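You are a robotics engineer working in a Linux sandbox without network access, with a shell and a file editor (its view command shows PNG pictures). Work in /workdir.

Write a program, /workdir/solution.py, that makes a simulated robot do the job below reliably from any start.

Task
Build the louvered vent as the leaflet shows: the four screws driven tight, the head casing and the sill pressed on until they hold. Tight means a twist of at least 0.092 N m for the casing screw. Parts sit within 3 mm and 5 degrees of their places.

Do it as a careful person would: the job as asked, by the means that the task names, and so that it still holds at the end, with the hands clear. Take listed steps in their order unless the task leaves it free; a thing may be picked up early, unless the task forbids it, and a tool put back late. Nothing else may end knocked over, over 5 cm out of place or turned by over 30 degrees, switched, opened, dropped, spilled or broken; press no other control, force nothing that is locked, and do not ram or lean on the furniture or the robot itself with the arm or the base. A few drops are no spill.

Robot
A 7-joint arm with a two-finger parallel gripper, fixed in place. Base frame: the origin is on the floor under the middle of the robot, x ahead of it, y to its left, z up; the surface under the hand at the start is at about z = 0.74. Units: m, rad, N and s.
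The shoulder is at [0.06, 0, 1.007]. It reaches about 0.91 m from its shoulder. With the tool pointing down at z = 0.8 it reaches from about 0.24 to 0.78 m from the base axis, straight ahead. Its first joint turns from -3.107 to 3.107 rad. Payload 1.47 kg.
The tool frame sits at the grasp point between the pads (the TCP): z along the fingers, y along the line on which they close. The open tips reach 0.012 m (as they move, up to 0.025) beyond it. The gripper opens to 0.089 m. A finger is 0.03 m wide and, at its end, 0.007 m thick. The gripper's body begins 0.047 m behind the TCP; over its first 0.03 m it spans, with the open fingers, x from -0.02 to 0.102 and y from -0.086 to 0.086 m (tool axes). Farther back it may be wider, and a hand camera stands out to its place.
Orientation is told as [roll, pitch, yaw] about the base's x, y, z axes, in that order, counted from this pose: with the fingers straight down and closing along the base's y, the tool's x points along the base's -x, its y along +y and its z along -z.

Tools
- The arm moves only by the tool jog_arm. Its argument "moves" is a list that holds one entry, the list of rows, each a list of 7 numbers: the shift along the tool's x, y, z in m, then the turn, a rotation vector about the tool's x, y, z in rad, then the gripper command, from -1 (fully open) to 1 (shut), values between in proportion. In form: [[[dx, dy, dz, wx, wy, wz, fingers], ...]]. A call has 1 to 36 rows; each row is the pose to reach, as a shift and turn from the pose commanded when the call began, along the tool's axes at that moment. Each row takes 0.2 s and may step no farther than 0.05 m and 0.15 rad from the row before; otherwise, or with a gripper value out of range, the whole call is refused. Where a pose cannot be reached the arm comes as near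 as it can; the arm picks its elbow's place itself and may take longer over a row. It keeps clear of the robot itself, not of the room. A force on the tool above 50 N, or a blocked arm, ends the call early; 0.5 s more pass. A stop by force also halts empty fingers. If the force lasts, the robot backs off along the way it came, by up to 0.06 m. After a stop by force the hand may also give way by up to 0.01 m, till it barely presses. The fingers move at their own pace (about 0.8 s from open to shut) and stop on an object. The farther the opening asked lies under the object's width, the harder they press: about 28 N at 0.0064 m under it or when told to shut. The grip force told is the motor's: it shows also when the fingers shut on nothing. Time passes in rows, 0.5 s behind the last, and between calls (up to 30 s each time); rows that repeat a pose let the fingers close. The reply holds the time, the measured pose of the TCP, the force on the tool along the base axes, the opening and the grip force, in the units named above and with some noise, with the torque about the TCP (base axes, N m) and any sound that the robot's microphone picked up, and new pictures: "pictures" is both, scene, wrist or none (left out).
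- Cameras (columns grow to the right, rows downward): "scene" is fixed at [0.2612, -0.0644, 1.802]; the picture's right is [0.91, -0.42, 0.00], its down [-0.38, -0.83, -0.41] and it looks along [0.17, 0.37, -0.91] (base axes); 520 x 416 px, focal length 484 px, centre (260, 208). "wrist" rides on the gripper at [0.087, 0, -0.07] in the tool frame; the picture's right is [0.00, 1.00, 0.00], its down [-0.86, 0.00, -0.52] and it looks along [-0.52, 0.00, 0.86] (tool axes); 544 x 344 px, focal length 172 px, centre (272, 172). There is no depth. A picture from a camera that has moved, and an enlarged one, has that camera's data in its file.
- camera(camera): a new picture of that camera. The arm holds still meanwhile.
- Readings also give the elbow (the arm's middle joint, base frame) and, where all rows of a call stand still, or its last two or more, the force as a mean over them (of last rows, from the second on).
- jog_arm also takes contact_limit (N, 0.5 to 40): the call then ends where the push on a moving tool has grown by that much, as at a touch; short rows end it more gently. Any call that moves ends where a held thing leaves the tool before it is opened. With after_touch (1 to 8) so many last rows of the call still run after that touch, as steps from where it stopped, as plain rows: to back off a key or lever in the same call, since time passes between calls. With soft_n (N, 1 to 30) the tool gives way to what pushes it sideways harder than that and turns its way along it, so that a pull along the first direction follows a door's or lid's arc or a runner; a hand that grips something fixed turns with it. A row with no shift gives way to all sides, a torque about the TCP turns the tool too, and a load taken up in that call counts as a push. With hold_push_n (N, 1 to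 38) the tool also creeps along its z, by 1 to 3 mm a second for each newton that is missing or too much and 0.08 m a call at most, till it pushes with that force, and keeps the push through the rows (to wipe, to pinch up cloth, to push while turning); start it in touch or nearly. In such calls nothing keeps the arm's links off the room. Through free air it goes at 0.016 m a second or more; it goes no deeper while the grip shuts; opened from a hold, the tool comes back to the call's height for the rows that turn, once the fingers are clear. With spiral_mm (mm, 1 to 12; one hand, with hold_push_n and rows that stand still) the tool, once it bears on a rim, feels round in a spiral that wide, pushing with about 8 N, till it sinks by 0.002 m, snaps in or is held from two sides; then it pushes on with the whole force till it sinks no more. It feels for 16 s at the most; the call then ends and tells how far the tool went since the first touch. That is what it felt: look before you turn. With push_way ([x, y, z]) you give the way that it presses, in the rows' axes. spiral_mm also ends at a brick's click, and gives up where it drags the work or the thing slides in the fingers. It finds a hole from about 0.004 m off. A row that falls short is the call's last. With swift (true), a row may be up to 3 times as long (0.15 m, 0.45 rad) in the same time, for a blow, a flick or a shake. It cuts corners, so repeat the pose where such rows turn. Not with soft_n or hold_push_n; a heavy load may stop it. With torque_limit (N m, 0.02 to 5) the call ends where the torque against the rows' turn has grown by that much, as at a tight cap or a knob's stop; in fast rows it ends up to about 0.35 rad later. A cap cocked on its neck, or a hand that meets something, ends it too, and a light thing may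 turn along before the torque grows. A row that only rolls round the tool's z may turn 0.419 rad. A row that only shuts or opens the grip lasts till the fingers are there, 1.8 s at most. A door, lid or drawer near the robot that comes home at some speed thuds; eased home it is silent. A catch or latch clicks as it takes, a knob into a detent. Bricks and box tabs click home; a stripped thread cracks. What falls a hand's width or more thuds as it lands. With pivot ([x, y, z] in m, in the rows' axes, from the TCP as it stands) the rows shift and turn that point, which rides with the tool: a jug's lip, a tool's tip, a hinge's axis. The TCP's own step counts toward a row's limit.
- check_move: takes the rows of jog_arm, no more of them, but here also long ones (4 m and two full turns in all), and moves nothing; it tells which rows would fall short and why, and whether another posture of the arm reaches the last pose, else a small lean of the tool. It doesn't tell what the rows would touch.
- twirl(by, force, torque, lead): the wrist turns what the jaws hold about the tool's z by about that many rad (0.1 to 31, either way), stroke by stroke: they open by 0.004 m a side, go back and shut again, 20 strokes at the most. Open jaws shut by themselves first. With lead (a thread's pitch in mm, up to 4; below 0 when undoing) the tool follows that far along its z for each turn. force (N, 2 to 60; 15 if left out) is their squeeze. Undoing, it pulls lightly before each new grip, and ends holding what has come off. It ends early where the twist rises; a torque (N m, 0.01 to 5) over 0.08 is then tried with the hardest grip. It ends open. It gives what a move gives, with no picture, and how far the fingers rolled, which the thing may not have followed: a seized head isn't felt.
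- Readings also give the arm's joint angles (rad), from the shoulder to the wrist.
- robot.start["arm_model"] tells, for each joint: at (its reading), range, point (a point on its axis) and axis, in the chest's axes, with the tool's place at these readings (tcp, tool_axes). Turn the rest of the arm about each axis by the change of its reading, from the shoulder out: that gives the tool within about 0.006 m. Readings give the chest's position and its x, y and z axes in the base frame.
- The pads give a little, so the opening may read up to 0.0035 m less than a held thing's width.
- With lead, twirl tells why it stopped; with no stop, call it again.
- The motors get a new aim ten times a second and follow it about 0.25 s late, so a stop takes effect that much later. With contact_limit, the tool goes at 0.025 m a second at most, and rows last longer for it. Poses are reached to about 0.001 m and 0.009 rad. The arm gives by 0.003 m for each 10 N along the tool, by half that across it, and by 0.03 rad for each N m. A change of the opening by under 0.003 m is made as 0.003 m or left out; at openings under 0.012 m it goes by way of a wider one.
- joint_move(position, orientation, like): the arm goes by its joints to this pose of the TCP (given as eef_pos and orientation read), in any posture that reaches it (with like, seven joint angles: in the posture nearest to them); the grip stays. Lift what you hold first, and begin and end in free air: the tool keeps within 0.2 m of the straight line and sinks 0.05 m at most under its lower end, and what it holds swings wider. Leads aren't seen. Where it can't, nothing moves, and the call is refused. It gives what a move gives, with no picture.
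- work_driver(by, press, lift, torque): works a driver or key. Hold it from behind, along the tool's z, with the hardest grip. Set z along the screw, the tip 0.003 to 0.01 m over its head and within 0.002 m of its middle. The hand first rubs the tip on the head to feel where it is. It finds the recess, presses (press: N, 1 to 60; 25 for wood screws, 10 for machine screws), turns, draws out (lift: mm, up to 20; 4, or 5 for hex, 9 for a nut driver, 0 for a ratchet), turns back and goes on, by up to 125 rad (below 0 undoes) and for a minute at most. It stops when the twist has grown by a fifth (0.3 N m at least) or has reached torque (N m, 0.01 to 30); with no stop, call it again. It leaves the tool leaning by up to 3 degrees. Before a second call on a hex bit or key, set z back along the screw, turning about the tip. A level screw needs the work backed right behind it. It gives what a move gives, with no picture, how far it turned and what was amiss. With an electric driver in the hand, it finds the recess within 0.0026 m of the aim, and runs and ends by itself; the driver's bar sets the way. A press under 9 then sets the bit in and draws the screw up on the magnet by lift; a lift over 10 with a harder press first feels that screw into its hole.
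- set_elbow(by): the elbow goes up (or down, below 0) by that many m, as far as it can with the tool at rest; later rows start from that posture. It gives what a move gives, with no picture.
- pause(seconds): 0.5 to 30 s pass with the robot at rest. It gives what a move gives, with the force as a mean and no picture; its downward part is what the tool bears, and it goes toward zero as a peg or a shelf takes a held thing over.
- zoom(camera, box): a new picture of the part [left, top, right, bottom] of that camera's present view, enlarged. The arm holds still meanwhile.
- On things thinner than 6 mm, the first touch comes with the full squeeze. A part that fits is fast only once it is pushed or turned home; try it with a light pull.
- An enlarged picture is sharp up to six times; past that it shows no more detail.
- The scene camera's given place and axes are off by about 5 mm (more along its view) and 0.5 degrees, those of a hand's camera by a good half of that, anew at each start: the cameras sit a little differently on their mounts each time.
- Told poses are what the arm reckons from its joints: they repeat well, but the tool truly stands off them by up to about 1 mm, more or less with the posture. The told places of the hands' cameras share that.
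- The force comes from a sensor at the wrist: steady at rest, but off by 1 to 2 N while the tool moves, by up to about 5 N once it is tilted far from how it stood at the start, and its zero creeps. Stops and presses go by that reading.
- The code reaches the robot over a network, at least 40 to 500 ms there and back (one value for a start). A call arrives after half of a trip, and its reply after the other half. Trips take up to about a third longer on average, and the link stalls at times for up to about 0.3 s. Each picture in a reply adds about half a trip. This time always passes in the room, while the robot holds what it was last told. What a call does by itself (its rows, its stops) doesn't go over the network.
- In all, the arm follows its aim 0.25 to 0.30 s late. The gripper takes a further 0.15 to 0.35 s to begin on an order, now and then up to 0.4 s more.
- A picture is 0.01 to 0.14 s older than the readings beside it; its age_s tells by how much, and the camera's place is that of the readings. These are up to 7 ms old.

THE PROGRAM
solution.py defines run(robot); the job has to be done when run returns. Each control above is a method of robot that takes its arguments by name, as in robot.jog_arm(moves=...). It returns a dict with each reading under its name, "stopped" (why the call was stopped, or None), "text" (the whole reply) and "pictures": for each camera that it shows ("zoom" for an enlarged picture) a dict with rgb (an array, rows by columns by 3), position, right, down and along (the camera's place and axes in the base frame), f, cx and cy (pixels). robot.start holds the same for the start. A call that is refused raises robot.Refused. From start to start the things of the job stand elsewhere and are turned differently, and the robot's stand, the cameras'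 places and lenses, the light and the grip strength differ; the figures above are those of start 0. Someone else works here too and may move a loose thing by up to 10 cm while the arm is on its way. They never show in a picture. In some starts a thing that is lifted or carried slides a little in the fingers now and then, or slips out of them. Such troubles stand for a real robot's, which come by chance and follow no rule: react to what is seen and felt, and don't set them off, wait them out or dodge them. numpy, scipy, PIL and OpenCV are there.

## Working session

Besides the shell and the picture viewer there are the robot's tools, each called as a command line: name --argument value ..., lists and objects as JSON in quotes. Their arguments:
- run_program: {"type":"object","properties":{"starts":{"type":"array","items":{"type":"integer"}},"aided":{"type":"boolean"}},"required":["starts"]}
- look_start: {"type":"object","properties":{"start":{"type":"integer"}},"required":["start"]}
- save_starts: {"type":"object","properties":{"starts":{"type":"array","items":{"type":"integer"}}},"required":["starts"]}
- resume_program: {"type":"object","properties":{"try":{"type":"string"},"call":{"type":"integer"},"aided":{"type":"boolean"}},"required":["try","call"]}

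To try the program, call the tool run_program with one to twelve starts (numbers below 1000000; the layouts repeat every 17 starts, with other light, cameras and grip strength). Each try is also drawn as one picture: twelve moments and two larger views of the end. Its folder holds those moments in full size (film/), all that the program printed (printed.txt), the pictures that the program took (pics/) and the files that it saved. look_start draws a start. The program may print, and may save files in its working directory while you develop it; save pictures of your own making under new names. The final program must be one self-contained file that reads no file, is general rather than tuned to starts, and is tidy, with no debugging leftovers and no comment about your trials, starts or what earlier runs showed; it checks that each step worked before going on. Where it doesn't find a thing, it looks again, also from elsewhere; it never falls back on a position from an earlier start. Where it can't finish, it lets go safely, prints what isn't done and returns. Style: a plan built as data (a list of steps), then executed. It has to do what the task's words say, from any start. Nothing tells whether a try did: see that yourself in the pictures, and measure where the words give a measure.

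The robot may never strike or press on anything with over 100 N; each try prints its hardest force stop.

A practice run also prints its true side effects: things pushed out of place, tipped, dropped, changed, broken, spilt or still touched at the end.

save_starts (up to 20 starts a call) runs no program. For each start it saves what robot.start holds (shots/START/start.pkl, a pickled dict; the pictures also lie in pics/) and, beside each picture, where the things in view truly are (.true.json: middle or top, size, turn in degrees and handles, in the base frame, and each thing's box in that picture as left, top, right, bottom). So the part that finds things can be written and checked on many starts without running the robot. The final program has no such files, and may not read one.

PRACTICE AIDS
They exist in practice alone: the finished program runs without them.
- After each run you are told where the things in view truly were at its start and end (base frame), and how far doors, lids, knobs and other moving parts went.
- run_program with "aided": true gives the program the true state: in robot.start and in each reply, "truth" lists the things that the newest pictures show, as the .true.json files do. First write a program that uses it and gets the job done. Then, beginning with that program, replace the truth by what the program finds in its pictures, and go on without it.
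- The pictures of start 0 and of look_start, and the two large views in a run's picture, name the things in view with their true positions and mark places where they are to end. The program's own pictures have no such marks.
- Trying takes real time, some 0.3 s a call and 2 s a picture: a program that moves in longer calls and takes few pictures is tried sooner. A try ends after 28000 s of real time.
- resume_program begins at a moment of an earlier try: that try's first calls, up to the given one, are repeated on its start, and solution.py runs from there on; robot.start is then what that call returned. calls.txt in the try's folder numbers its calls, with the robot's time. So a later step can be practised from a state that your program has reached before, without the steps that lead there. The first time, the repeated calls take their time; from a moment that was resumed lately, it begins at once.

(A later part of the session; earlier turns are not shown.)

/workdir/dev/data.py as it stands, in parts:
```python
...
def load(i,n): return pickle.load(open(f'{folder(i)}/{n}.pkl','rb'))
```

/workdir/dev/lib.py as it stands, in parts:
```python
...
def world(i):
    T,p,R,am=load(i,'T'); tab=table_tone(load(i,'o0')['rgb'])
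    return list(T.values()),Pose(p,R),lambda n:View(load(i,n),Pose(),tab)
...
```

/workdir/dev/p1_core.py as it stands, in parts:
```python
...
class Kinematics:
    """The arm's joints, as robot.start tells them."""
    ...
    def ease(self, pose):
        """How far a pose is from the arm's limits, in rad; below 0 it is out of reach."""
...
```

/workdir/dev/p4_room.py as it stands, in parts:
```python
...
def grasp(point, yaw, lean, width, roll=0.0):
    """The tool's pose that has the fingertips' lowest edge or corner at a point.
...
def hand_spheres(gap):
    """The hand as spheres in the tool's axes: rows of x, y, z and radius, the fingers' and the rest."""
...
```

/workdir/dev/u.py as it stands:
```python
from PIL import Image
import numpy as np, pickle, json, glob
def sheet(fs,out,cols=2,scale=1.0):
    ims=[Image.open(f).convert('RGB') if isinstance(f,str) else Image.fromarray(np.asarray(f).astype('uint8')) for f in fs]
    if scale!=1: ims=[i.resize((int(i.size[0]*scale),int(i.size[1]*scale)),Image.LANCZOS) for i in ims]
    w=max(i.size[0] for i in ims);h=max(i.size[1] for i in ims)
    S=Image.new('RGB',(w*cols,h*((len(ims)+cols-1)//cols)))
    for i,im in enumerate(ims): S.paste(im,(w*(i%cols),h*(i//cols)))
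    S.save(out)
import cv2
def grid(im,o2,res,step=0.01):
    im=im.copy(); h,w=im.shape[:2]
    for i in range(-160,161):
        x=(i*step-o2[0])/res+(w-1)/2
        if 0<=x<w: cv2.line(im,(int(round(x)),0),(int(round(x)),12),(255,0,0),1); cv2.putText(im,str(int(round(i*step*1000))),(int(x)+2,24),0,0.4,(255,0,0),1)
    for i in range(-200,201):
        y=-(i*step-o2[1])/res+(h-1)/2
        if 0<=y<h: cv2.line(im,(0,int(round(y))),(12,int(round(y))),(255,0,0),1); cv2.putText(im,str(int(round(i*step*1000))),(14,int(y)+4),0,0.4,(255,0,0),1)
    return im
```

```bash
cd /workdir && cat dev/p2_parts.py dev/p3_vision.py
```

```text
# ---------------------------------------------------------------- the parts

# Each material's tone as it differs from the table's: log(red / green), log(blue / green) and
# log(green); then how far the hue and the brightness may stray.
MATERIALS = {
    "table": ((0.0, 0.0, -0.2), 0.055, 1.0),
    "pine": ((0.24, -0.13, 0.45), 0.07, 0.35),
    "cream": ((0.17, -0.02, 0.45), 0.06, 0.4),
    "dark": ((0.35, -0.05, -0.3), 0.09, 0.6),
    "slat": ((0.52, -0.2, -0.1), 0.11, 0.7),
    "steel": ((0.14, 0.1, -0.2), 0.07, 2.0),
    "orange": ((0.85, -0.55, -0.2), 0.33, 1.0),
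    "blue": ((-0.35, 0.65, -0.5), 0.3, 1.0),
}


def rectangle(x0, x1, y0, y1):
    return np.array([(x0, y0), (x1, y0), (x1, y1), (x0, y1)]) * MM


def circle(radius, x=0, y=0):
    angles = np.linspace(0, 2 * np.pi, 16, endpoint=False)
    return (np.c_[np.cos(angles), np.sin(angles)] * radius + (x, y)) * MM


def upright(outline, *heights):
    """The corners of an outline in x and y, set at some heights (mm)."""
    return np.array([(x, y, z * MM) for x, y in outline for z in heights])


def lengthwise(section, *places):
    """The corners of a section in y and z, set at some places along x (mm)."""
    return np.array([(x * MM, y, z) for y, z in section for x in places])


def rounded_box(half, radius, bottom, top):
    """The corners of a square bar with rounded edges (mm)."""
    angles = np.linspace(0, np.pi / 2, 4)
    rings = []
    for angle in angles:
        quarter = (np.c_[np.cos(angles), np.sin(angles)] * np.cos(angle) * radius + half - radius) * MM
        inset = radius * (1 - np.sin(angle))
        rings += [upright(quarter * signs, bottom + inset, top - inset)
                  for signs in ((1, 1), (-1, 1), (-1, -1), (1, -1))]
    return np.vstack(rings)


class Part:
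    """A part in its own axes: x along it, z up, the origin under its middle.

    pieces: (material, corners) of convex pieces, whose outlines are fitted to pictures.
    holes: (material, rim) of holes in it.
    faces: (material, height, outlines, margin) of top faces, by which it is searched for.
    """

    def __init__(self, name, size, pieces, faces=(), holes=()):
        self.name, self.pieces, self.faces, self.holes = name, pieces, faces, holes
        self.length, self.width, self.height = np.array(size) * MM
        self.corners = np.vstack([corners for _, corners in pieces])


FRAME_HEIGHT = 50 * MM
SCREW_HOLES = np.array([(u, v, 50) for v in (74, -74) for u in (-105, 105)]) * MM
GROOVE_MOUTHS = (23.65 + 28 * (np.arange(9) - 4)) * MM
GROOVE_LENGTH = 62.8 * MM
RACK_SLOTS = 28 * (np.arange(9) - 4) * MM
SLAT_FOOT = 5 * MM
KEYSTONE = np.array([(-11, -20.5), (11, -20.5), (16.5, 20.5), (-16.5, 20.5)]) * MM
SCREW_HEAD = Pose((0, 0, 4.5 * MM), turn(Y * 5.5 * DEG))
SCREW_TIP = SCREW_HEAD @ Pose((26.2 * MM, 0, 0))
SCREW_STANDS = 15 * MM
DRIVER_FOOT = 7 * MM
STAND_HEIGHT = 70 * MM
CROSS = [rectangle(-6, 6, -1.2, 1.2), rectangle(-1.2, 1.2, -6, 6)]
HAND_DRIVER_FACES = [("not blue", 197, CROSS, 4)]

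FRAME = Part("frame", (330, 164, 50), [("pine", upright(rectangle(-165, 165, -82, 82), 50))], [
    ("pine", 50, [rectangle(-165, 165, -82, -64), rectangle(-165, 165, 64, 82),
                  rectangle(-165, -147, -82, 82), rectangle(147, 165, -82, 82)], 14)])
SLAT = Part("slat", (131, 7, 58), [
    ("slat", np.r_[lengthwise(rectangle(-3.5, 3.5, 2, 56), -63.5, 63.5),
                   lengthwise(rectangle(-1.5, 1.5, 0, 58), -63.5, 63.5),
                   lengthwise(rectangle(-1.5, 1.5, 2, 56), -65.5, 65.5)])])
RACK = Part("rack", (131, 231, 63),
            [("slat", upright(rectangle(-65.5, 65.5, y - 3.5, y + 3.5), 22, 61.5)) for y in RACK_SLOTS / MM],
            [("slat", 45, [rectangle(-68, 68, y - 6, y + 6) for y in RACK_SLOTS / MM], 16)])
CASING = Part("side casing", (287, 32, 13),
              [("cream", upright(rectangle(-143.5, 143.5, -16, 16), 0, 13))],
              [("cream", 11, [rectangle(-143.5, 143.5, -16, 16)], 8)],
              [("cream", upright(circle(2.7, x), 13)) for x in (-105, 105)])
SILL = Part("sill", (196, 23, 27),
            [("dark", np.r_[upright(rectangle(-98, 98, -11.5, 11.5), 0, 22.5),
                            upright(rectangle(-98, 98, -7, 7), 27)])],
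            [("dark", 18, [rectangle(-98, 98, -12, 12)], 12)])
HEAD = Part("head casing", (196, 41, 30),
            [("cream", np.r_[upright(rectangle(-98, 98, -19.75, 19.75), 0, 16),
                             upright(rectangle(-98, 98, 14.75, 19.75), 26)]),
             ("dark", upright(KEYSTONE, 16, 30))],
            [("cream", 16, [rectangle(-98, -17, -20, 20), rectangle(17, 98, -20, 20)], 8),
             ("dark", 27, [KEYSTONE], 6)])
SCREW = Part("screw", (28.5, 9, 9),
             [("steel", SCREW_HEAD @ lengthwise(circle(4.5), -1.8, 2.2)),
              ("steel", SCREW_HEAD @ lengthwise(circle(2.4), 2.2, 26))],
             [(material, 3.5, [rectangle(-2.3, 2.3, -4.2, 4.2), rectangle(0, 26, -2, 2)], 4)
              for material in ("thin steel", "not table")])
DRIVER = Part("driver", (42, 42, 220), [("orange", rounded_box(21, 6.5, 112.7, 220))],
              [("not orange", 227, CROSS, 6)])


# ---------------------------------------------------------------- pictures

def camera_of(picture):
    return Pose(picture["position"], np.column_stack([picture["right"], picture["down"], picture["along"]]))


def tones(rgb):
    red, green, blue = np.log(cv2.GaussianBlur(rgb.astype(np.float32), (0, 0), 0.7) + 4).transpose(2, 0, 1)
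    return np.dstack([red - green, blue - green, green])


def table_tone(rgb):
    """The commonest tone among the greenish pixels."""
    pixels = tones(rgb).reshape(-1, 3)
    pixels = pixels[(pixels[:, 0] < -0.02) & (pixels[:, 0] + pixels[:, 1] < -0.15) & (pixels[:, 2] > 3.8)]
    if len(pixels) < 2000:
        raise Trouble("the table is not in view")
    tone = np.median(pixels, 0)
    for _ in range(5):
        tone = np.median(pixels[np.linalg.norm(pixels[:, :2] - tone[:2], axis=1) < 0.06], 0)
    return tone


def nudge(pose, change):
    """A pose shifted along and turned about its own axes."""
    return pose @ Pose(change[:3], turn(change[3:]))


class View:
    """A picture, with the means to find things in it."""

    def __init__(self, picture, correction, table):
        self.rgb, self.told = picture["rgb"], camera_of(picture)
        self.camera = self.told @ correction
        self.f, self.centre = picture["f"], np.array([picture["cx"], picture["cy"]]) - 0.5
        self.size = np.array(self.rgb.shape[1::-1])
        self.tones = tones(self.rgb) - np.float32(table)

    def project(self, points, camera=None):
        local = (camera or self.camera).local(points)
        return self.centre + self.f * local[..., :2] / np.maximum(local[..., 2:], 1e-3)

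    def shows(self, points, border=2):
        pixels = self.project(points)
        return ((pixels > border) & (pixels < self.size - 1 - border)).all(-1)

    def pixel_size(self, points):
        return self.camera.local(points)[..., 2] / self.f

    def ray(self, pixel):
        return unit(self.camera.R @ np.r_[(pixel - self.centre) / self.f, 1])

    def at_height(self, pixel, z):
        ray = self.ray(pixel)
        return self.camera.p + ray * (z - self.camera.p[2]) / ray[2]

    def likeness(self, material):
        """How much each pixel looks like a material, from 0 to 1. A burnt-out colour is only a bound."""
        tone, hue, light = MATERIALS[material]
        off = (self.tones - np.float32(tone)) / np.float32([hue, hue, light])
        off[..., 0] = np.where(self.rgb[..., 0] > 243, np.maximum(off[..., 0], 0), off[..., 0])
        off[..., 1] = np.where(self.rgb[..., 1] > 243, np.minimum(off[..., 1], 0), off[..., 1])
        return np.exp(-0.5 * (off ** 2).sum(-1))

    @staticmethod
    def sample(image, pixels, border=cv2.BORDER_CONSTANT):
        return cv2.remap(image, pixels.astype(np.float32), None, cv2.INTER_LINEAR, borderMode=border)

    def flatten(self, image, middle, span, step):
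        """An image as seen from straight above, on the level of a point, and the points of its cells."""
        ticks = np.arange(-int(span / step), int(span / step) + 1) * step
        points = middle + ticks[None, :, None] * X + ticks[:, None, None] * Y
        blur = 0.4 * step / max(self.pixel_size(middle), 1e-6)
        if 0.5 < blur < 10:
            image = cv2.GaussianBlur(image, (0, 0), blur)
        return self.sample(image, self.project(points)), points

    def _flat_likeness(self, material, middle, span, step):
        """A likeness from above. "not ..." is anything but that material, "thin ..." its narrow stretches."""
        kind, _, name = material.rpartition(" ")
        flat = self.flatten(self.likeness(name), middle, span, step)[0]
        if kind == "thin":
            disc = cv2.getStructuringElement(cv2.MORPH_ELLIPSE, (2 * int(5 * MM / step) + 1,) * 2)
            return flat - cv2.morphologyEx(cv2.blur(flat, (3, 3)), cv2.MORPH_OPEN, disc)
        return -flat if kind == "not" else flat

    def search(self, faces, middle, span, step, count=1, spacing=0.03):
        """The best (score, pose) for a set of top faces that lie on the level of middle."""
        flats = [self._flat_likeness(material, middle + height * MM * Z, span, step)
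                 for material, height, _, _ in faces]
        points = self.flatten(self.tones, middle, span, step)[1]
        radius = max(np.linalg.norm(np.vstack(outlines), axis=1).max() + margin * MM
                     for _, _, outlines, margin in faces)
        half = int(radius / step) + 2
        best, best_yaw = np.full(flats[0].shape, -9.0), np.zeros(flats[0].shape)
        for yaw in np.linspace(0, 2 * np.pi, int(np.clip(3 * radius / step, 36, 120)), endpoint=False):
            score = 0
            for flat, (_, _, outlines, margin) in zip(flats, faces):
                inside = np.zeros((2 * half + 1, 2 * half + 1), np.uint8)
                for outline in outlines:
                    corners = outline @ turn(Z * yaw)[:2, :2].T / step + half
                    cv2.fillPoly(inside, [np.int32(corners * 16 + 0.5)], 1, shift=4)
                around = (cv2.distanceTransform(1 - inside, cv2.DIST_L2, 3) <= margin * MM / step) & (inside == 0)
                score = score + cv2.filter2D(flat, -1, np.float32(inside / inside.sum() - around / around.sum()),
                                             borderType=cv2.BORDER_CONSTANT) / len(faces)
            best_yaw[score > best] = yaw
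            best = np.maximum(best, score)
        found = []
        for _ in range(count):
            cell = np.unravel_index(best.argmax(), best.shape)
            found.append((best[cell], Pose.flat(*points[cell], best_yaw[cell])))
            best[np.linalg.norm(points - points[cell], axis=-1) < spacing] = -9
        return found

    def _outline(self, part, pose):
        """For each piece and hole: its material, points on its outline, and the way out of the material."""
        rims = [(*piece, 1) for piece in part.pieces] + [(*hole, -1) for hole in part.holes]
        pixels = [self.project(pose @ corners) for _, corners, _ in rims]
        hulls = [cv2.convexHull(np.float32(p), returnPoints=False).ravel() for p in pixels]
        for i, (material, corners, side) in enumerate(rims):
            points, normals = [], []
            for a, b in zip(hulls[i], np.roll(hulls[i], -1)):
                way = pixels[i][b] - pixels[i][a]
                length = np.linalg.norm(way)
                count = int(np.clip(length / 5, 1, 300))
                points.append(corners[a] + np.outer((np.arange(count) + 0.5) / count, corners[b] - corners[a]))
                normals.append(np.tile(side * np.array([way[1], -way[0]]) / max(length, 1e-9), (count, 1)))
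            points, normals = np.vstack(points), np.vstack(normals)
            keep = self.shows(pose @ points, 4)
            for j, (other, _) in enumerate(part.pieces):
                if j != i and side > 0 and (other == material or j > i):
                    rim = np.float32(pixels[j][hulls[j]])
                    keep &= [cv2.pointPolygonTest(rim, tuple(p), True) < -1 for p in self.project(pose @ points)]
            if keep.any():
                yield material, points[keep], normals[keep]

    def _edges(self, likeness, pixels, normals, reach):
        """Where the likeness falls most along each normal (px), and by how much."""
        ticks = np.arange(-reach - 4, reach + 5)
        profile = self.sample(likeness, pixels[:, None] + ticks[:, None] * normals[:, None], cv2.BORDER_REPLICATE)
        fall = ndimage.correlate1d(profile, [0.2, 0.4, 0.4, 0, -0.4, -0.4, -0.2], axis=1)[:, 3:-3]
        ticks, rows = ticks[3:-3], np.arange(len(fall))
        peak = 1 + (fall * (1 - 0.3 * (ticks / reach) ** 2))[:, 1:-1].argmax(1)
        left, middle, right = (fall[rows, peak + k] for k in (-1, 0, 1))
        between = np.clip(0.5 * (right - left) / np.maximum(2 * middle - left - right, 1e-3), -1, 1)
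        return ticks[peak] + between, middle

    def fit(self, part, pose, play, reach):
        """Fit a part's outline, found within reach (m). play: how far it may be off in each of six ways.

        Gives the pose and the share of the outline in view that was found there.
        """
        play = np.array(play, float)
        free = np.flatnonzero(play)
        maps = {material: self.likeness(material) for material, _ in part.pieces}
        amounts, start = np.zeros(len(free)), pose

        def posed(amounts):
            change = np.zeros(6)
            change[free] = amounts * play[free]
            return nudge(start, change)

        for within in (reach, 0.7 * reach, 0.4 * reach, 0.2 * reach, 0):
            rows = []
            for material, points, normals in self._outline(part, pose):
                pixels, scale = self.project(pose @ points), self.pixel_size(pose @ points)
                offsets, falls = self._edges(maps[material], pixels, normals,
                                             int(np.clip(max(within, MM) / np.median(scale), 3, 60)))
                rows.append((points, normals, pixels + offsets[:, None] * normals, scale, falls))
            if not rows:
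                return start, 0.0
            points, normals, targets, scale, falls = (np.concatenate(column) for column in zip(*rows))
            slack = np.maximum(np.maximum(0.3 * within, 0.3 * MM), 0.7 * scale)
            weight = np.clip(falls / 0.3 - 0.3, 0, 1)

            def misses(amounts):
                return ((self.project(posed(amounts) @ points) - targets) * normals).sum(1) * scale / slack

            if len(free):
                amounts = least_squares(lambda a: np.r_[misses(a) * weight, a], amounts, loss="cauchy").x
            pose = posed(amounts)
        return pose, float(np.mean((np.abs(misses(amounts)) < 2.5) & (falls > 0.2)))

    def hole(self, place, diameter, reach):
        """The pixel of a dark round hole in a level face, near a place; None if there is none."""
        step, radius = diameter / 24, 12
        flat, points = self.flatten(np.exp(self.tones[..., 2]), place, reach + diameter, step)
        ticks = np.arange(-2 * radius, 2 * radius + 1)
        apart = np.hypot(ticks[None], ticks[:, None])
        inner, outer = apart < 0.75 * radius, (apart > 1.2 * radius) & (apart < 1.6 * radius)
        rim = cv2.erode(cv2.blur(flat, (5, 5)), np.uint8(outer))
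        contrast = rim - cv2.filter2D(flat, -1, np.float32(inner / inner.sum()))
        contrast = contrast[2 * radius:-2 * radius, 2 * radius:-2 * radius]
        row, column = np.unravel_index(contrast.argmax(), contrast.shape)
        window = np.s_[row:row + len(ticks), column:column + len(ticks)]
        bright, dark = np.median(flat[window][outer]), np.median(flat[window][inner])
        if contrast.max() < 0.2 * bright or dark > 0.65 * bright:
            return None
        weight = np.clip(2 * (bright - flat[window]) / (bright - dark) - 0.5, 0, 1) * (apart < 1.4 * radius)
        if not 0.6 < weight.sum() / (np.pi * radius ** 2) < 1.35:
            return None
        return self.project(np.tensordot(weight, points[window], 2) / weight.sum())


class Eye:
    """The camera on the hand."""

    def __init__(self, arm):
        self.arm = arm
        picture = arm.robot.start["pictures"]["wrist"]
        self.mount = arm.tool.inv() @ camera_of(picture)
        self.f, self.centre = picture["f"], np.array([picture["cx"], picture["cy"]])
        self.size = np.array(picture["rgb"].shape[1::-1])
        self.correction, self.table = Pose(), None

    def whole(self):
        picture = self.arm.robot.camera(camera="wrist")["pictures"]["wrist"]
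        if self.table is None:
            self.table = table_tone(picture["rgb"][:self.size[1] // 2])
        return View(picture, self.correction, self.table)

    def look(self, points, margin=0.01):
        """A picture of some points and a margin round them, as large as it can be."""
        local = (self.arm.tool @ self.mount @ self.correction).local(np.atleast_2d(points))
        depth = np.maximum(local[:, 2:], 0.02)
        pixels, rim = self.centre + self.f * local[:, :2] / depth, self.f * margin / depth
        low, high = np.clip((pixels - rim).min(0), 0, self.size), np.clip((pixels + rim).max(0), 0, self.size)
        half = self.size / 2 * np.clip(((high - low) / self.size).max(), 1 / 6, 0.999)
        middle = np.clip((low + high) / 2, half, self.size - half)
        box = [float(edge) for edge in (*(middle - half), *(middle + half))]
        picture = self.arm.robot.zoom(camera="wrist", box=box)["pictures"]["zoom"]
        return View(picture, self.correction, self.table)

    def aimed(self, target, yaw, slant, distance):
        """The tool's pose for seeing a target, clear of the fingers; the sight slants toward the yaw."""
        sight = np.sin(slant) * heading(yaw) - np.cos(slant) * Z
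        axes = axes_from(sight, np.cross(heading(yaw), Z)) @ turn(-8 * DEG * X)
        return Pose(target - distance * sight, axes) @ self.mount.inv()

    def calibrate(self, sightings, frame):
        """Find the camera's true mounting and the frame's pose from (view, hole, pixel) sightings."""
        play = np.array([4 * MM] * 3 + [0.006] * 3)

        def unpack(values):
            shift = np.r_[values[6:9], 0, 0, values[9]]
            return nudge(Pose(), values[:6]), nudge(frame, shift)

        def misses(values):
            correction, pose = unpack(values)
            return np.concatenate([(view.project(pose @ hole, view.told @ correction) - pixel)
                                   * view.pixel_size(frame @ hole) / (0.3 * MM)
                                   for view, hole, pixel in sightings] + [values[:6] / play])

        answer = least_squares(misses, np.zeros(10), loss="soft_l1", x_scale=0.005)
        self.correction, pose = unpack(answer.x)
        return pose, 0.3 * MM * np.median(np.abs(answer.fun[:-6]))
```

```bash
cd /workdir && cat dev/p4_room.py dev/dbg.py dev/lib.py dev/data.py dev/sh.py
```

```text
# ---------------------------------------------------------------- the hand in the room

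def finger_reach(gap):
    """How far the fingertips reach beyond the TCP."""
    return (25 - 13 * (gap / Arm.OPEN) ** 2.5) * MM


def grasp(point, yaw, lean, width, roll=0.0):
    """The tool's pose that has the fingertips' lowest edge or corner at a point.

    The camera points toward the yaw; a lean above 0 raises it, about the line on which the jaws close.
    """
    R = turn(heading(yaw) * roll) @ axes_from(-Z, heading(yaw)) @ turn(Y * lean)
    corner = np.array([-13 * MM * np.sign(lean), 0, finger_reach(width) - 3 * MM])
    return Pose(np.asarray(point) + 3 * MM * Z - R @ corner, R)


def hand_spheres(gap):
    """The hand as spheres in the tool's axes: rows of x, y, z and radius, the fingers' and the rest."""
    inner, tip, knuckle = gap / MM / 2, finger_reach(gap) / MM, 48 + 26 * gap / Arm.OPEN
    fingers = [(x, inner + 3.5, tip - back, 3.5) for x in (-12.5, -6, 0, 6, 12.5) for back in (3.5, 14, 26)]
    fingers += [(0, inner + 7, tip - back, 7.5) for back in (24, 34)]
    rest = [(x, y, z, radius) for x in (-7, 7) for y, z, radius in (
        (inner + 8, tip - 48, 9), ((inner + 8 + knuckle) / 2, -36, 11), (knuckle, -45, 12), (knuckle, -62, 12))]
    rest += [(x, y, z, 14) for x in (-14, 16) for y in (12, 38) for z in (-59, -80)]
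    rest += [(-42, 8, -94, 14), (-42, 8, -121, 14), (0, 13, -110, 40), (0, 13, -145, 40), (0, 0, -190, 50),
             (0, 0, -247, 65), (55, 0, -100, 18), (91, 0, -84, 23), (91, 0, -102, 23)]
    return tuple(np.r_[np.array(half), np.array(half) * (1, -1, 1, 1)] * MM for half in (fingers, rest))


class Ground:
    """What lies on the table round a part, from a picture taken above it."""

    HEIGHT = 31 * MM
    SPAN = 0.17

    def __init__(self, view, part, pose):
        self.middle = pose.p + 3 * MM * Z
        table = view.flatten(view.likeness("table"), self.middle, self.SPAN, MM)[0]
        free = np.uint8(cv2.medianBlur(table, 3) > 0.2)
        for _, corners in part.pieces:
            shadow = np.array([view.at_height(pixel, self.middle[2]) for pixel in view.project(pose @ corners)])
            hull = cv2.convexHull(np.int32(self._cells(shadow) + 0.5))
            cv2.fillConvexPoly(free, hull, 1)
            cv2.polylines(free, [hull], True, 1, thickness=4)
        self.distance = cv2.distanceTransform(free, cv2.DIST_L2, 5) * MM

    def _cells(self, points):
        return (points - self.middle)[:, :2] / MM + int(self.SPAN / MM)

    def clearance(self, points, radii):
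        beside = View.sample(self.distance, self._cells(points)[None])[0]
        above = np.maximum(0, points[:, 2] - self.middle[2] + 3 * MM - self.HEIGHT)
        return (np.hypot(beside, above) - radii).min()


class Room:
    """The table and the tall things on it, as boxes."""

    def __init__(self, table):
        self.table, self.boxes = table, {}

    def put(self, name, pose, *limits):
        low, high = np.reshape(limits, (3, 2)).T * MM
        self.boxes[name] = (pose @ Pose((low + high) / 2), (high - low) / 2)

    def clearance(self, points, radii, skip=()):
        least = np.inf if "table" in skip else (points[:, 2] - self.table - radii).min()
        for name, (pose, half) in self.boxes.items():
            if name not in skip:
                out = np.abs(pose.local(points)) - half
                apart = np.linalg.norm(np.maximum(out, 0), axis=1) + np.minimum(out.max(1), 0)
                least = min(least, (apart - radii).min())
        return least


def best_of(options, merit):
    """From (cost, option) pairs, the option with the most merit for its cost; None if none has any."""
    best, most = None, -np.inf
    for cost, option in sorted(options, key=lambda pair: pair[0]):
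        if 1 - cost <= most:
            break
        worth = merit(option)
        if worth > 0 and worth - cost > most:
            best, most = option, worth - cost
    return best
import pickle, time
from PIL import Image
def say(a,t=''):
    r=a.reply; print(t,'t',r.get('t'),'p',np.round(a.tool.p*1000,1),'err',np.round((a.tool.p-a.aim.p)*1000,1),'F',r.get('force'),'M',r.get('moment'),'gap',r.get('finger_gap'),r.get('finger_force'),'q',np.round(a.q,2),r['stopped'] or '',[l for l in r['text'].split('\n') if 'sound' in l or 'hear' in l or 'microph' in l] or '')
def proj(P,X):
    d=np.asarray(X,float)-P['position']
    z=d@P['along']
    return np.stack([P['cx']+P['f']*(d@P['right'])/z,P['cy']+P['f']*(d@P['down'])/z],-1)
def snap(a,cam,name,X=None,zoom=1):
    r=a.robot.camera(camera=cam); P=r['pictures'][cam]
    if X is not None:
        u,v=proj(P,np.asarray(X,float)); h,w=P['rgb'].shape[:2]
        x,y=w/2/zoom,h/2/zoom
        u=np.clip(u,x,w-x); v=np.clip(v,y,h-y)
        r=a.robot.zoom(camera=cam,box=[float(b) for b in (u-x,v-y,u+x,v+y)]); P=r['pictures']['zoom']
    P=dict(P); P['p']=a.tool.p; P['R']=a.tool.R; P['truth']=r.get('truth')
    pickle.dump(P,open(name+'.pkl','wb')); Image.fromarray(P['rgb']).save(name+'.png'); return P
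def truth(P,name): return [(t['centre'],t['yaw'],t['tilt']) for t in P['truth'] or [] if name in t['name']]
def fix_start(robot):
    if 'arm_model' not in robot.start:
        s=pickle.loads(START0)
        r=robot.pause(seconds=0.5)
        for k in ('arm_model',): r[k]=s[k]
        robot.start=r
START0=b'\x80\x04\x95q\x03\x00\x00\x00\x00\x00\x00}\x94\x8c\tarm_model\x94}\x94(\x8c\x02at\x94]\x94(G?\xf5\xd0\xb0\xf2{\xb2\xffG?\xb4I\x12\x98\x88\xf8bG?\x8b\xdf\x8fG0@:G?\xfa\x16|\xae\xa7G\xd8G\xbfL\x82\x16\xc6\x15"\xa7G?\xf6\xed\xef\xc7\xa3\x98 G\xbf\xfc;\x83\xcf,\xf9]e\x8c\x05range\x94]\x94(]\x94(G\xc0\x08oD\x91)\x88\x90G@\x08oD\x91)\x88\x90e]\x94(G\xc0\x002V\xff\xc1\x15\xdfG@\x00y\xd5\xe4\xa3\x83\'e]\x94(G\xc0\x08oD\x91)\x88\x90G@\x08oD\x91)\x88\x90e]\x94(G\xbf\xaa\xce\xee\x0f<\xb3\xe5G@\tE\xbc\x01\xa3n/e]\x94(G\xc0\x08oD\x91)\x88\x90G@\x08oD\x91)\x88\x90e]\x94(G\xbf\xfa\x87i\xec,\xe4eG@\x08\xda\x80If{_e]\x94(G\xc0\x08oD\x91)\x88\x90G@\x08oD\x91)\x88\x90ee\x8c\x05point\x94]\x94(]\x94(G?\xae\xb8Q\xeb\x85\x1e\xb8G\x00\x00\x00\x00\x00\x00\x00\x00G\x00\x00\x00\x00\x00\x00\x00\x00e]\x94(G?\xae\xb8Q\xeb\x85\x1e\xb8G\x00\x00\x00\x00\x00\x00\x00\x00G\x00\x00\x00\x00\x00\x00\x00\x00e]\x94(G?\xb0\x96\xbb\x98\xc7\xe2\x82G?\x97>\xab6z\x0f\x91G?\xd2\xb1\xc42\xcaW\xa8e]\x94(G?\xb3&\x17\xc1\xbd\xa5\x12G?\xb2\xf87\xb4\xa23\x9cG?\xd2l\xf4\x1f!-we]\x94(G?\xc23\x9c\x0e\xbe\xdf\xa4G?\xda\xb6\xae}Vl\xf4G?\xd4N\xa4\xa8\xc1T\xcae]\x94(G?\xc23\x9c\x0e\xbe\xdf\xa4G?\xda\xb6\xae}Vl\xf4G?\xd4N\xa4\xa8\xc1T\xcae]\x94(G?\xc4\x12\x05\xbc\x01\xa3nG?\xdf{J#9\xc0\xecG?\xcc/\x83{J#:ee\x8c\x04axis\x94]\x94(]\x94(G\x00\x00\x00\x00\x00\x00\x00\x00G\x00\x00\x00\x00\x00\x00\x00\x00G?\xf0\x00\x00\x00\x00\x00\x00e]\x94(G\xbf\xefP\xb0\xf2{\xb2\xffG?\xcaW\xa7\x86\xc2&\x81G\x00\x00\x00\x00\x00\x00\x00\x00e]\x94(G?\x90\xb0\xf2{\xb2\xfe\xc5G?\xb3\xd7\n=p\xa3\xd7G?\xef\xe6\x9a\xd4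,<\x9fe]\x94(G\xbf\xeff\xcfA\xf2\x12\xd7G?\xc8\xa3\xd7\n=p\xa4G?R\x05\xbc\x01\xa3n/e]\x94(G?\xc8bM\xd2\xf1\xa9\xfcG?\xef\x19\xce\x07_o\xd2G\xbf\xc1\xb7\x17X\xe2\x19ee]\x94(G\xbf\xeff\xcfA\xf2\x12\xd7G?\xc8\xa0\x90-\xe0\r\x1bG?*6\xe2\xeb\x1cC-e]\x94(G\xbf:6\xe2\xeb\x1cC-G\xbfR\x05\xbc\x01\xa3n/G\xbf\xf0\x00\x00\x00\x00\x00\x00ee\x8c\x06slides\x94]\x94(\x89\x89\x89\x89\x89\x89\x89e\x8c\x03tcp\x94]\x94(G?\xc4\x12\x05\xbc\x01\xa3nG?\xdfx\x03F\xdc]dG?\xb2\x05\xbc\x01\xa3n/e\x8c\ttool_axes\x94]\x94(]\x94(G\xbf\xf0\x00\x00\x00\x00\x00\x00G\xbf\x1a6\xe2\xeb\x1cC-G?:6\xe2\xeb\x1cC-e]\x94(G\xbf\x1a6\xe2\xeb\x1cC-G?\xf0\x00\x00\x00\x00\x00\x00G\xbfR\x05\xbc\x01\xa3n/e]\x94(G\xbf:6\xe2\xeb\x1cC-G\xbfR\x05\xbc\x01\xa3n/G\xbf\xf0\x00\x00\x00\x00\x00\x00eeus.'
import sys,time; sys.path.insert(0,'/workdir/dev')
from data import *; from u import *
for f in ('p1_core','p2_parts','p3_vision'): exec(open(f'/workdir/dev/{f}.py').read())
np.set_printoptions(precision=2,suppress=True,linewidth=200)
def draw(v,part,pose,im=None,col=(255,0,255)):
    im=v.rgb.copy() if im is None else im
    for m,p,n in v._outline(part,pose):
        for q in v.project(pose@p): cv2.circle(im,(int(round(q[0])),int(round(q[1]))),0,col,-1)
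    return im
def world(i):
    T,p,R,am=load(i,'T'); tab=table_tone(load(i,'o0')['rgb'])
    return list(T.values()),Pose(p,R),lambda n:View(load(i,n),Pose(),tab)
FLAT=(0.02,0.02,0,0,0,0.3)
import pickle,glob,numpy as np
def folder(i): return glob.glob(f'/workdir/runs/02[23]_start{i}')[0]
def load(i,n): return pickle.load(open(f'{folder(i)}/{n}.pkl','rb'))
import sys; sys.path.insert(0,'/workdir/dev')
from u import *
import os
run=sys.argv[1]; cols=int(sys.argv[2]); names=sys.argv[3:]
d=sorted(glob.glob(f'/workdir/runs/{int(run):03d}_*'))[0]
fs=[]
for n in names: fs+=sorted(glob.glob(f'{d}/{n}.png'))
print([os.path.basename(f) for f in fs])
sheet(fs,'/workdir/pics/a.png',cols,float(os.environ.get('S',1)))
```

View /workdir/start0/pics/000_scene.png

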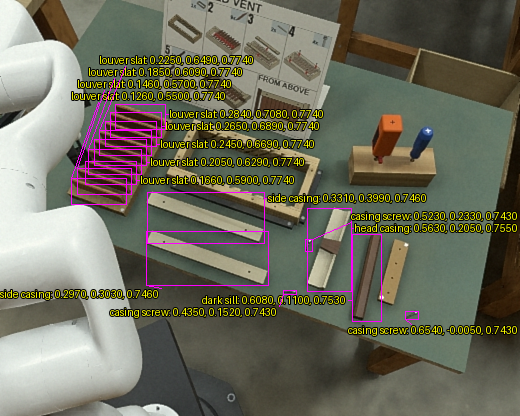

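```bash
cd /workdir && for e in e5 e7 e8 e9 e10 e11 e12 e13 e14 e15; do echo "## $e"; cat dev/$e.py; done | head -420; cat dev/u.py
```

```text
## e5
def run(robot):
    a=Arm(robot); K=Kin(robot.start)
    P=robot.start['pictures']['scene']
    p=np.array([0.62,0.28,1.15]); v=unit(p-P['position']); print(p)
    z=unit(np.array([0.75,0.66,-0.1]))
    a.go(a.p+[0.1,-0.1,0.1])
    for nm,R in (('y',tool(z,Z)),('x',tool(z,np.cross(Z,z)))):
        q,e=bestq(K,p,R); print(q,e)
        try: a.jm(p,R,q)
        except robot.Refused as ex: print(ex); continue
        a.say(); settle(a,p,R,4,True)
        for w in (0.089,0.04,0.014):
            a.opening(w); a.say()
            a.look('scene',p-0.08*z,2,f'{nm}{int(w*1000)}')
            if w==0.014: a.look('scene',p-0.0*z,6,f'{nm}z'); a.pic('wrist',name=nm+'w')
## e7
U=np.array([1,-1,0])/2**.5; V=np.array([1,1,0])/2**.5
F=Pose(np.array([0.4635,0.4635,0.7889])+U*(-0.00012)+V*(-0.0007),np.c_[U,V,Z]); ZT=0.7388
def run(robot):
    fix_start(robot); a=Arm(robot)
    def trav(g,h=0.9): a.glide(a.route(g,h))
    # casing
    c=Pose.flat(0.33084,0.39921,ZT,-44.818*DEG)
    G=Pose((0,0,0.025+0.001),axes_from(-Z,-X))
    trav(c@G+0.05*Z); a.set_gap(0.05); a.move(c@G); say(a,'at casing'); a.set_gap(0); say(a,'shut')
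    g=c.inv()@a.tool; print(g.p)
    a.glide([a.aim+0.08*Z]); snap(a,'wrist','c0')
    T=F@Pose((0,-0.074,0))@Pose((g.p[0],0,g.p[2]),G.R)
    trav(T+0.012*Z,0.85); say(a,'over'); snap(a,'wrist','c1')
    a.move(T-0.002*Z,step=0.002,contact_limit=4); say(a,'down'); print('left',(a.tool.p-T.p)*1000)
    a.set_gap(0.045); a.glide([a.aim+0.06*Z]); P=snap(a,'wrist','c2'); print(truth(P,'side'))
    # screw
    head=np.array([0.44544,0.14716,ZT]); tip=np.array([0.42219,0.15828,ZT]); d=unit(tip-head)
    al=55*DEG; R=axes_from(np.sin(al)*d-np.cos(al)*Z,Z)
    low=np.array([-0.013,0,0.022])  # centre of the corner's rounding
    g=Pose(head+Z*(0.003+0.0005)-R@low,R); print('ease',a.model.ease(g))
    a.set_gap(0.02); trav(g+0.03*Z,0.92); say(a); snap(a,'wrist','s0',head,3)
    a.move(g-0.003*Z,step=0.002,contact_limit=2); say(a,'touch'); print((a.tool.p-g.p)*1000)
    a.move(a.aim+0.001*Z); say(a); snap(a,'wrist','s1',head,4); a.set_gap(0); say(a,'shut'); snap(a,'wrist','s2',head,4)
    hd=a.tool.local(head+0.0045*Z); tp=a.tool.local(tip+0.0021*Z); hd[1]=tp[1]=0; print(hd,tp)
    a.glide([a.aim+0.08*Z]); snap(a,'wrist','s3',a.tool@hd,4); say(a)
    s=unit(tp-hd); Rl=axes_from(s,X)
    H=F@np.array([0.105,-0.074,0.013])
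    R=axes_from(-Z,U)@Rl.T
    T=Pose(H-R@tp,R); print('ease',a.model.ease(T),T.z)
    trav(T+0.003*Z,0.9); say(a,'over hole'); snap(a,'wrist','s4',H,4); snap(a,'scene','s5',H,6)
    a.move(T-0.007*Z,step=0.001,contact_limit=2); say(a,'in'); print((a.tool.p-T.p)*1000); snap(a,'wrist','s6',H,4)
    a.set_gap(0.02); say(a); a.glide([a.aim-0.04*a.aim.z]); P=snap(a,'wrist','s7',H,4); print(truth(P,'screw'))
    a.glide([a.aim+0.1*Z])
## e8
U=np.array([1,-1,0])/2**.5; V=np.array([1,1,0])/2**.5
F=Pose(np.array([0.4635,0.4635,0.7889])+U*(-0.00012)+V*(-0.0007),np.c_[U,V,Z]); ZT=0.7388
def run(robot):
    fix_start(robot); a=Arm(robot); a.fingers=1.0
    T=a.tool-0.003*Z; H=F@np.array([0.105,-0.074,0.013])
    for du,dv in [(0,0),(1,0),(2,0),(3,0),(-1,0),(-2,0),(1,-1),(1,1),(0,-1),(0,1)]:
        g=T+(du*U+dv*V)*MM
        a.glide([g+0.004*Z])
        a.move(g-0.006*Z,step=0.001,contact_limit=2.5); print(du,dv,np.round(F.R.T@(a.tool.p-T.p)*1000,1),a.force)
        a.glide([a.aim+0.0*Z+Z*(T.p[2]+0.004-a.aim.p[2])])
    snap(a,'wrist','s6',H,6)
## e9
U=np.array([1,-1,0])/2**.5; V=np.array([1,1,0])/2**.5
F=Pose(np.array([0.4635,0.4635,0.7889])+U*(-0.00012)+V*(-0.0007),np.c_[U,V,Z]); ZT=0.7388
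def run(robot):
    fix_start(robot); a=Arm(robot); a.fingers=1.0
    def trav(g,h=0.9): a.glide(a.route(g,h))
    T=a.tool-0.003*Z; H=F@np.array([0.105,-0.074,0.013])
    g=T-1.3*U*MM
    a.glide([g+0.004*Z])
    a.move(g-0.007*Z,step=0.001,contact_limit=2.5); print(np.round(F.R.T@(a.tool.p-T.p)*1000,1),a.force)
    a.set_gap(0.02); say(a); a.glide([a.aim-0.04*a.aim.z]); P=snap(a,'wrist','s7',H,4); print(truth(P,'screw'))
    a.glide([a.aim+0.1*Z])
    trav(Pose(H+0.07*Z+0.087*U,axes_from(-Z,-U)),0.93); P=snap(a,'wrist','s8',H+0.015*Z,6)
    D=Pose.flat(0.7495,0.3375,0.965,64*DEG); be=40*DEG
    G=Pose((0,0,-0.025),axes_from(np.sin(be)*X-np.cos(be)*Z,-X))
    g=D@G; print('ease',a.model.ease(g))
    a.set_gap(0.07); trav(g-0.08*g.z,1.05); P=snap(a,'wrist','d0',D.p-0.1*Z,1.5); snap(a,'scene','d1',D.p-0.08*Z,4)
    a.glide([g],step=0.02); say(a); a.set_gap(0); say(a,'shut'); snap(a,'wrist','d2',D.p-0.15*Z,2.5)
    hold=a.tool.inv()@D
    a.move(a.aim+0.09*Z,step=0.01); say(a,'lifted'); P=snap(a,'wrist','d3',(a.tool@hold).p-0.17*Z,2.5); print(truth(P,'driver'))
    snap(a,'scene','d4',(a.tool@hold).p-0.12*Z,4)
    Dn=Pose.flat(*(H-0.025*U+Z*0.26),70*DEG); g=Dn@hold.inv(); print('ease',a.model.ease(g))
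    trav(g,1.05); say(a); P=snap(a,'wrist','d5',H,2.5); print(truth(P,'driver'))
    a.move(g-0.08*Z,step=0.004,contact_limit=2); say(a,'touch'); print('top above casing',(a.tool@hold).p-H,hold.p,hold.R)
    P=snap(a,'wrist','d6',H-0.02*U,5);  snap(a,'scene','d7',H,5)
    a.glide([a.aim+0.03*Z])
## e10
U=np.array([1,-1,0])/2**.5; V=np.array([1,1,0])/2**.5
F=Pose(np.array([0.4635,0.4635,0.7889])+U*(-0.00012)+V*(-0.0007),np.c_[U,V,Z]); ZT=0.7388
def run(robot):
    fix_start(robot); a=Arm(robot); a.fingers=1.0
    H=F@np.array([0.105,-0.074,0.013])
    tip=np.array([0.1253522,0.00020501,0.14925553]); H=H-np.array([0.0004,0.0004,0])
    g=a.tool+(H+0.020*Z-a.tool@tip)
    a.glide([g+0.005*Z]); a.glide([g],step=0.002); say(a); snap(a,'wrist','d0',H+0.015*Z,6)
    h=lambda: np.round(F.R.T@(a.tool@tip-H)*1000,1)
    a.move(g-0.012*Z,step=0.002,contact_limit=3); say(a,h()); snap(a,'wrist','d1',H+0.015*Z,6)
    way=[float(v) for v in a.aim.R.T@-Z]
    for i,f in enumerate((5,8,10,10,10,10,12,12)):
        a._jog([a.aim]*10,hold_push_n=f,push_way=way); say(a,f'{f} {h()}'); print(a.reply['text'].split('chest axes')[1][50:])
        if i in (1,3,7): P=snap(a,'wrist',f'd{i+2}',H+0.015*Z,6); print(truth(P,'screw'))
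    a.move(a.aim+0.03*Z,step=0.005); say(a); P=snap(a,'wrist','e',H+0.015*Z,6); print(truth(P,'screw'))
## e11
U=np.array([1,-1,0])/2**.5; V=np.array([1,1,0])/2**.5
F=Pose(np.array([0.4635,0.4635,0.7889])+U*(-0.00012)+V*(-0.0007),np.c_[U,V,Z]); ZT=0.7388
def run(robot):
    fix_start(robot); a=Arm(robot); a.fingers=1.0
    H=F@np.array([0.105,-0.074,0.013])
    tip=np.array([0.1253522,0.00020501,0.14925553]); H=H-np.array([0.0004,0.0004,0])
    h=lambda: np.round(F.R.T@(a.tool@tip-H)*1000,1)
    s=lambda t:print(t,h(),a.force,a.reply['moment'],a.reply['stopped'],'click' in a.reply['text'])
    s('start')
    for i in range(3):
        a.move(a.aim+0.001*Z); s('up')
    for i in range(8):
        a.move(Pose(a.aim.p,turn(Z*0.015)@a.aim.R)); s('back')
    for i in range(6):
        a.move(a.aim+0.002*Z); s('up')
    P=snap(a,'wrist','e',H+0.005*Z,6); print(truth(P,'screw'))
## e12
U=np.array([1,-1,0])/2**.5; V=np.array([1,1,0])/2**.5
F=Pose(np.array([0.4635,0.4635,0.7889])+U*(-0.00012)+V*(-0.0007),np.c_[U,V,Z]); ZT=0.7388
def run(robot):
    fix_start(robot); a=Arm(robot)
    d=unit(-U-Z)
    for k,beta,off in [(0,20,0),(1,20,0.001),(2,20,-0.002),(8,20,0)]:
        S=Pose(F@np.array([-0.3,-0.177+0.028*k,0.013]),axes_from(-Z,-U))
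        G=Pose((0,0,0.013),turn(Y*beta*DEG))@Pose((0,0,-0.025))
        T=S@G
        print('ease',a.model.ease(T))
        a.set_gap(0.018)
        a.glide(a.route(T+0.05*Z,0.92)); say(a,'pre')
        P=snap(a,'wrist',f's{k}a',S@np.array([0.0655,0,0]),3)
        a.move(T,contact_limit=4); say(a,'down')
        a.set_gap(0); say(a,'grip')
        a.move(T+0.07*Z); say(a,'lift')
        P=snap(a,'wrist',f's{k}b',a.tool@(G.inv()@np.array([0.0655,0,0])),3)
        M=Pose(F@np.array([0.02365+0.028*(k-4),off,0]),axes_from(d,V))
        at=lambda depth:(M+d*(depth-0.058))@G
        print('ease',a.model.ease(at(0)))
        a.glide(a.route(at(-0.02),0.92)); say(a,'over')
        P=snap(a,'wrist',f's{k}c',M@np.array([0.0655,0,0]),3)
        a.move(at(-0.005)); say(a,'near')
        a.move(at(0.028 if k<8 else 0.022),contact_limit=4); say(a,'in'); print('depth',(M.inv()@a.tool@G.inv()).p+[0,0,.058])
        P=snap(a,'wrist',f's{k}d',M@np.array([0.0655,0,0]),3)
        a.set_gap(0.0135); say(a,'open')
        P=snap(a,'wrist',f's{k}e',M@np.array([0.0655,0,0]),3)
        a.move(at(-0.02)); say(a,'out')
        P=snap(a,'wrist',f's{k}f',M@np.array([0.0655,0,0]),1.5); print([t for t in truth(P,'slat') if t[2]>5])
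## e13
U=np.array([1,-1,0])/2**.5; V=np.array([1,1,0])/2**.5
F=Pose(np.array([0.4635,0.4635,0.7889])+U*(-0.00012)+V*(-0.0007),np.c_[U,V,Z]); ZT=0.7388
def run(robot):
    fix_start(robot); a=Arm(robot)
    for name,c,yaw,w,u in [('h',(0.563,0.205),-46,0.041,0.1445+0.0195)]:
        L=heading((yaw+90)*DEG); c=np.array([*c,ZT])-0.0007*V
        T=Pose(c+Z*(0.023+0.003),axes_from(-Z,L))
        a.set_gap(w+0.02)
        a.glide(a.route(T+0.10*Z-0.05*L,0.95)); say(a,'pre')
        P=snap(a,'wrist',f'{name}a',c+0.016*Z,1.5)
        P=snap(a,'wrist',f'{name}b',c+0.016*Z+0.098*L,4)
        P=snap(a,'wrist',f'{name}c',c+0.03*Z,4)
        a.move(T+0.05*Z)
        a.move(T,contact_limit=4); say(a,'down')
        a.set_gap(0); say(a,'grip')
        a.move(T+0.09*Z); say(a,'lift')
        P=snap(a,'wrist',f'{name}d',c+0.106*Z+0.08*L,2)
        # show the underside to the scene camera
        S=Pose(F@np.array([u,0,0.026]),axes_from(-Z,V))
        a.glide(a.route(S+0.03*Z,0.92)); say(a,'over')
        a.move(S+0.012*Z)
        P=snap(a,'wrist',f'{name}e',F@np.array([0.156,0.08,0.02]),2)
        a.move(S-0.002*Z,contact_limit=4); say(a,'touch'); print((a.tool.p-S.p)*1000)
        for i in range(12):
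            a.move(a.aim-0.001*Z); print(np.round(F.R.T@(a.tool.p-S.p)*1000,1),a.force,a.reply['moment'],'click' in a.reply['text'])
            if a.force[2]>32: break
        P=snap(a,'wrist',f'{name}f',F@np.array([0.156,0.08,0.02]),2); print(truth(P,'head'))
## e14
U=np.array([1,-1,0])/2**.5; V=np.array([1,1,0])/2**.5
F=Pose(np.array([0.4635,0.4635,0.7889])+U*(-0.00012)+V*(-0.0007),np.c_[U,V,Z]); ZT=0.7388
def run(robot):
    fix_start(robot); a=Arm(robot); a.fingers=1.0
    s=lambda t:print(t,np.round(F.local(a.tool.p)*1000,1),a.force,a.reply['moment'],[l for l in a.reply['text'].split('\n') if 'heard' in l],a.reply['stopped'])
    def press(u,h,name):
        S=Pose(F@np.array([u,0,h+0.025]),axes_from(-Z,V))
        a.move(S+0.012*Z); a.set_gap(0)
        a.move(S-0.003*Z,contact_limit=4); s('touch')
        for f in (10,14,18,22,26,30,34):
            a.move(a.aim,hold=4,hold_push_n=f); s(f)
            if 'heard' in a.reply['text']: break
        a.move(S+0.02*Z); s('up')
        P=snap(a,'wrist',name,F@np.array([u,0.08,0.02]),2); print(truth(P,name),truth(P,'frame'))
    a.set_gap(0.055); s('open')
    a.move(a.aim+0.04*Z)
    press(0.156,0.030,'head')
    name,c,yaw,w,u=('s',(0.608,0.11),-42,0.023,-0.156)
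    L=heading((yaw+90)*DEG); c=np.array([*c,ZT])-0.0007*V
    T=Pose(c+Z*(0.024+0.010),axes_from(-Z,L))
    a.set_gap(w+0.008)
    a.glide(a.route(T+0.05*Z,0.92)); 
    P=snap(a,'wrist',f'{name}a',c+0.016*Z,1.5)
    a.move(T,contact_limit=4); s('down')
    a.set_gap(0); s('grip'); print(a.gap)
    a.move(T+0.09*Z)
    P=snap(a,'wrist',f'{name}d',c+0.106*Z+0.08*L,2)
    S=Pose(F@np.array([u,0,0.034]),axes_from(-Z,V))
    a.glide(a.route(S+0.03*Z,0.92)); a.move(S+0.012*Z)
    a.move(S-0.004*Z,contact_limit=6); s('touch')
    a.move(S-0.004*Z,contact_limit=6); s('touch')
    a.set_gap(0.035); a.move(a.aim+0.03*Z)
    press(u,0.027,'sill')
## e15
def run(robot):
    a=Arm(robot); st=robot.start
    cam=lambda P:Pose(P['position'],np.column_stack([P['right'],P['down'],P['along']]))
    mount=a.tool.inv()@cam(st['pictures']['wrist'])
    sh=a.model.shoulder
    def go(p,yaw,h):
        C=Pose((p[0],p[1],0.74+h),np.column_stack([np.cross(-heading(yaw),-Z),-heading(yaw),-Z]))
        T=C@mount.inv(); print('ease',round(a.model.ease(T),2),end=' ')
        a.glide(a.route(T,1.07))
    az=lambda p:np.arctan2(p[1]-sh[1],p[0]-sh[0])
    S=st['pictures']['scene']; c=S['position']+np.array(S['along'])*(0.74-S['position'][2])/S['along'][2]
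    y=az(c); go(sh+0.42*heading(y),y,0.45)
    T={}
    def sn(name,X=None,z=1):
        P=snap(a,'wrist',name,X,z)
        for t in P['truth'] or []: T[(t['name'],tuple(t['centre']))]=t
    sn('o0'); sn('o1',sh*[1,1,0]+0.55*heading(y)+0.74*Z,1.8)
    sl=[t for t in T.values() if 'slat' in t['name']]
    yy=np.radians(sl[0]['yaw']); V=heading(yy)
    if V@sl[0]['centre']<0: V=-V
    U=np.cross(V,Z); c=np.array([x['centre'] for x in sl])
    F=Pose((np.mean(c@U)+0.3)*U+((c@V).min()+0.177)*V+0.74*Z,np.c_[U,V,Z])
    W=lambda u,v,z=0:F@np.array([u,v,z])
    sn('o2',W(0,0,0.05),2.8); sn('o3',W(-0.3,-0.065,0.05),3); sn('o4',W(0,-0.19),2.6)
    p=W(0.33,-0.16); go(p,az(p),0.45); sn('r0')
    for i,(u,v) in enumerate([(0.23,-0.18),(0.47,-0.18),(0.23,0.03),(0.47,0.03)]): sn(f'r{i+1}',W(u,v),3)
    scr=[t for t in T.values() if 'casing screw' in t['name']]
    for i,t in enumerate(scr): sn(f'rs{i}',t['centre'],6)
    d=[t for t in T.values() if 'electric' in t['name']]
    if d:
        c=np.array(d[0]['centre']); sn('d0',c,2.5)
        p=c-0.2*heading(az(c)); go(p,az(p),0.45); sn('d1',c,2.2)
    pickle.dump((T,F.p,F.R,st['arm_model']),open('T.pkl','wb'))
from PIL import Image
import numpy as np, pickle, json, glob
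def sheet(fs,out,cols=2,scale=1.0):
    ims=[Image.open(f).convert('RGB') if isinstance(f,str) else Image.fromarray(np.asarray(f).astype('uint8')) for f in fs]
    if scale!=1: ims=[i.resize((int(i.size[0]*scale),int(i.size[1]*scale)),Image.LANCZOS) for i in ims]
    w=max(i.size[0] for i in ims);h=max(i.size[1] for i in ims)
    S=Image.new('RGB',(w*cols,h*((len(ims)+cols-1)//cols)))
    for i,im in enumerate(ims): S.paste(im,(w*(i%cols),h*(i//cols)))
    S.save(out)
import cv2
def grid(im,o2,res,step=0.01):
    im=im.copy(); h,w=im.shape[:2]
    for i in range(-160,161):
        x=(i*step-o2[0])/res+(w-1)/2
        if 0<=x<w: cv2.line(im,(int(round(x)),0),(int(round(x)),12),(255,0,0),1); cv2.putText(im,str(int(round(i*step*1000))),(int(x)+2,24),0,0.4,(255,0,0),1)
    for i in range(-200,201):
        y=-(i*step-o2[1])/res+(h-1)/2
        if 0<=y<h: cv2.line(im,(0,int(round(y))),(12,int(round(y))),(255,0,0),1); cv2.putText(im,str(int(round(i*step*1000))),(14,int(y)+4),0,0.4,(255,0,0),1)
    return im
```

```bash
cd /workdir && ls runs/020_start0 runs/020_start0/pics | head -40; f=$(ls runs/020_start0/pics/*.json | head -1); cat $f; echo; tail -3 runs/020_start0/calls.txt | cut -c1-200; df -h /workdir | tail -1; du -sh runs; cat > /tmp/t.py <<'E'
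exec(open('/workdir/dev/lib.py').read()); exec(open('/workdir/dev/p4_room.py').read())
st=pickle.load(open('/workdir/shots/0/start.pkl','rb'))
K=Kinematics(st); t=time.time()
for i in range(100): K.ease(grasp((0.4,0.3+i*0.001,0.75),0.5,0.9,0.01))
print((time.time()-t)/100)
t=time.time()
for i in range(100): hand_spheres(0.02)
print((time.time()-t)/100)
T,F,V=world(0); print([ (t['name']) for t in T]); print(T[0])
E
python3 /tmp/t.py
```

```text
runs/020_start0:
calls.txt
f.pkl
f.png
film
film.png
g.pkl
g.png
pics
printed.txt
solution.py

runs/020_start0/pics:
055_wrist.json
055_wrist.png
056_zoom.json
056_zoom.png
068_wrist.json
068_wrist.png
069_zoom.json
069_zoom.png
{"position": [0.6417, 0.4087, 0.8799], "right": [0.7067, -0.7075, -0.0056], "down": [-0.6077, -0.611, 0.5074], "along": [-0.3624, -0.3552, -0.8617], "f": 171.6, "cx": 272.0, "cy": 172.0, "age_s": 0.035}
56 64.4 s jog_arm
57 64.7 s camera
58 65.1 s zoom
/dev/vda        252G  2.1G   80G   3% /
719M	runs
0.00235337495803833
4.635810852050781e-05
['louver slat', 'louver slat', 'louver slat', 'louver slat', 'louver slat', 'louver slat', 'louver slat', 'louver slat', 'louver slat', 'side casing', 'side casing', 'head casing', 'dark sill', 'casing screw', 'casing screw', 'casing screw']
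{'name': 'louver slat', 'centre': [0.126, 0.55, 0.774], 'size': [0.007, 0.131, 0.058], 'yaw': 45.0, 'tilt': 0, 'foot_top_z': [0.745, 0.803]}
```

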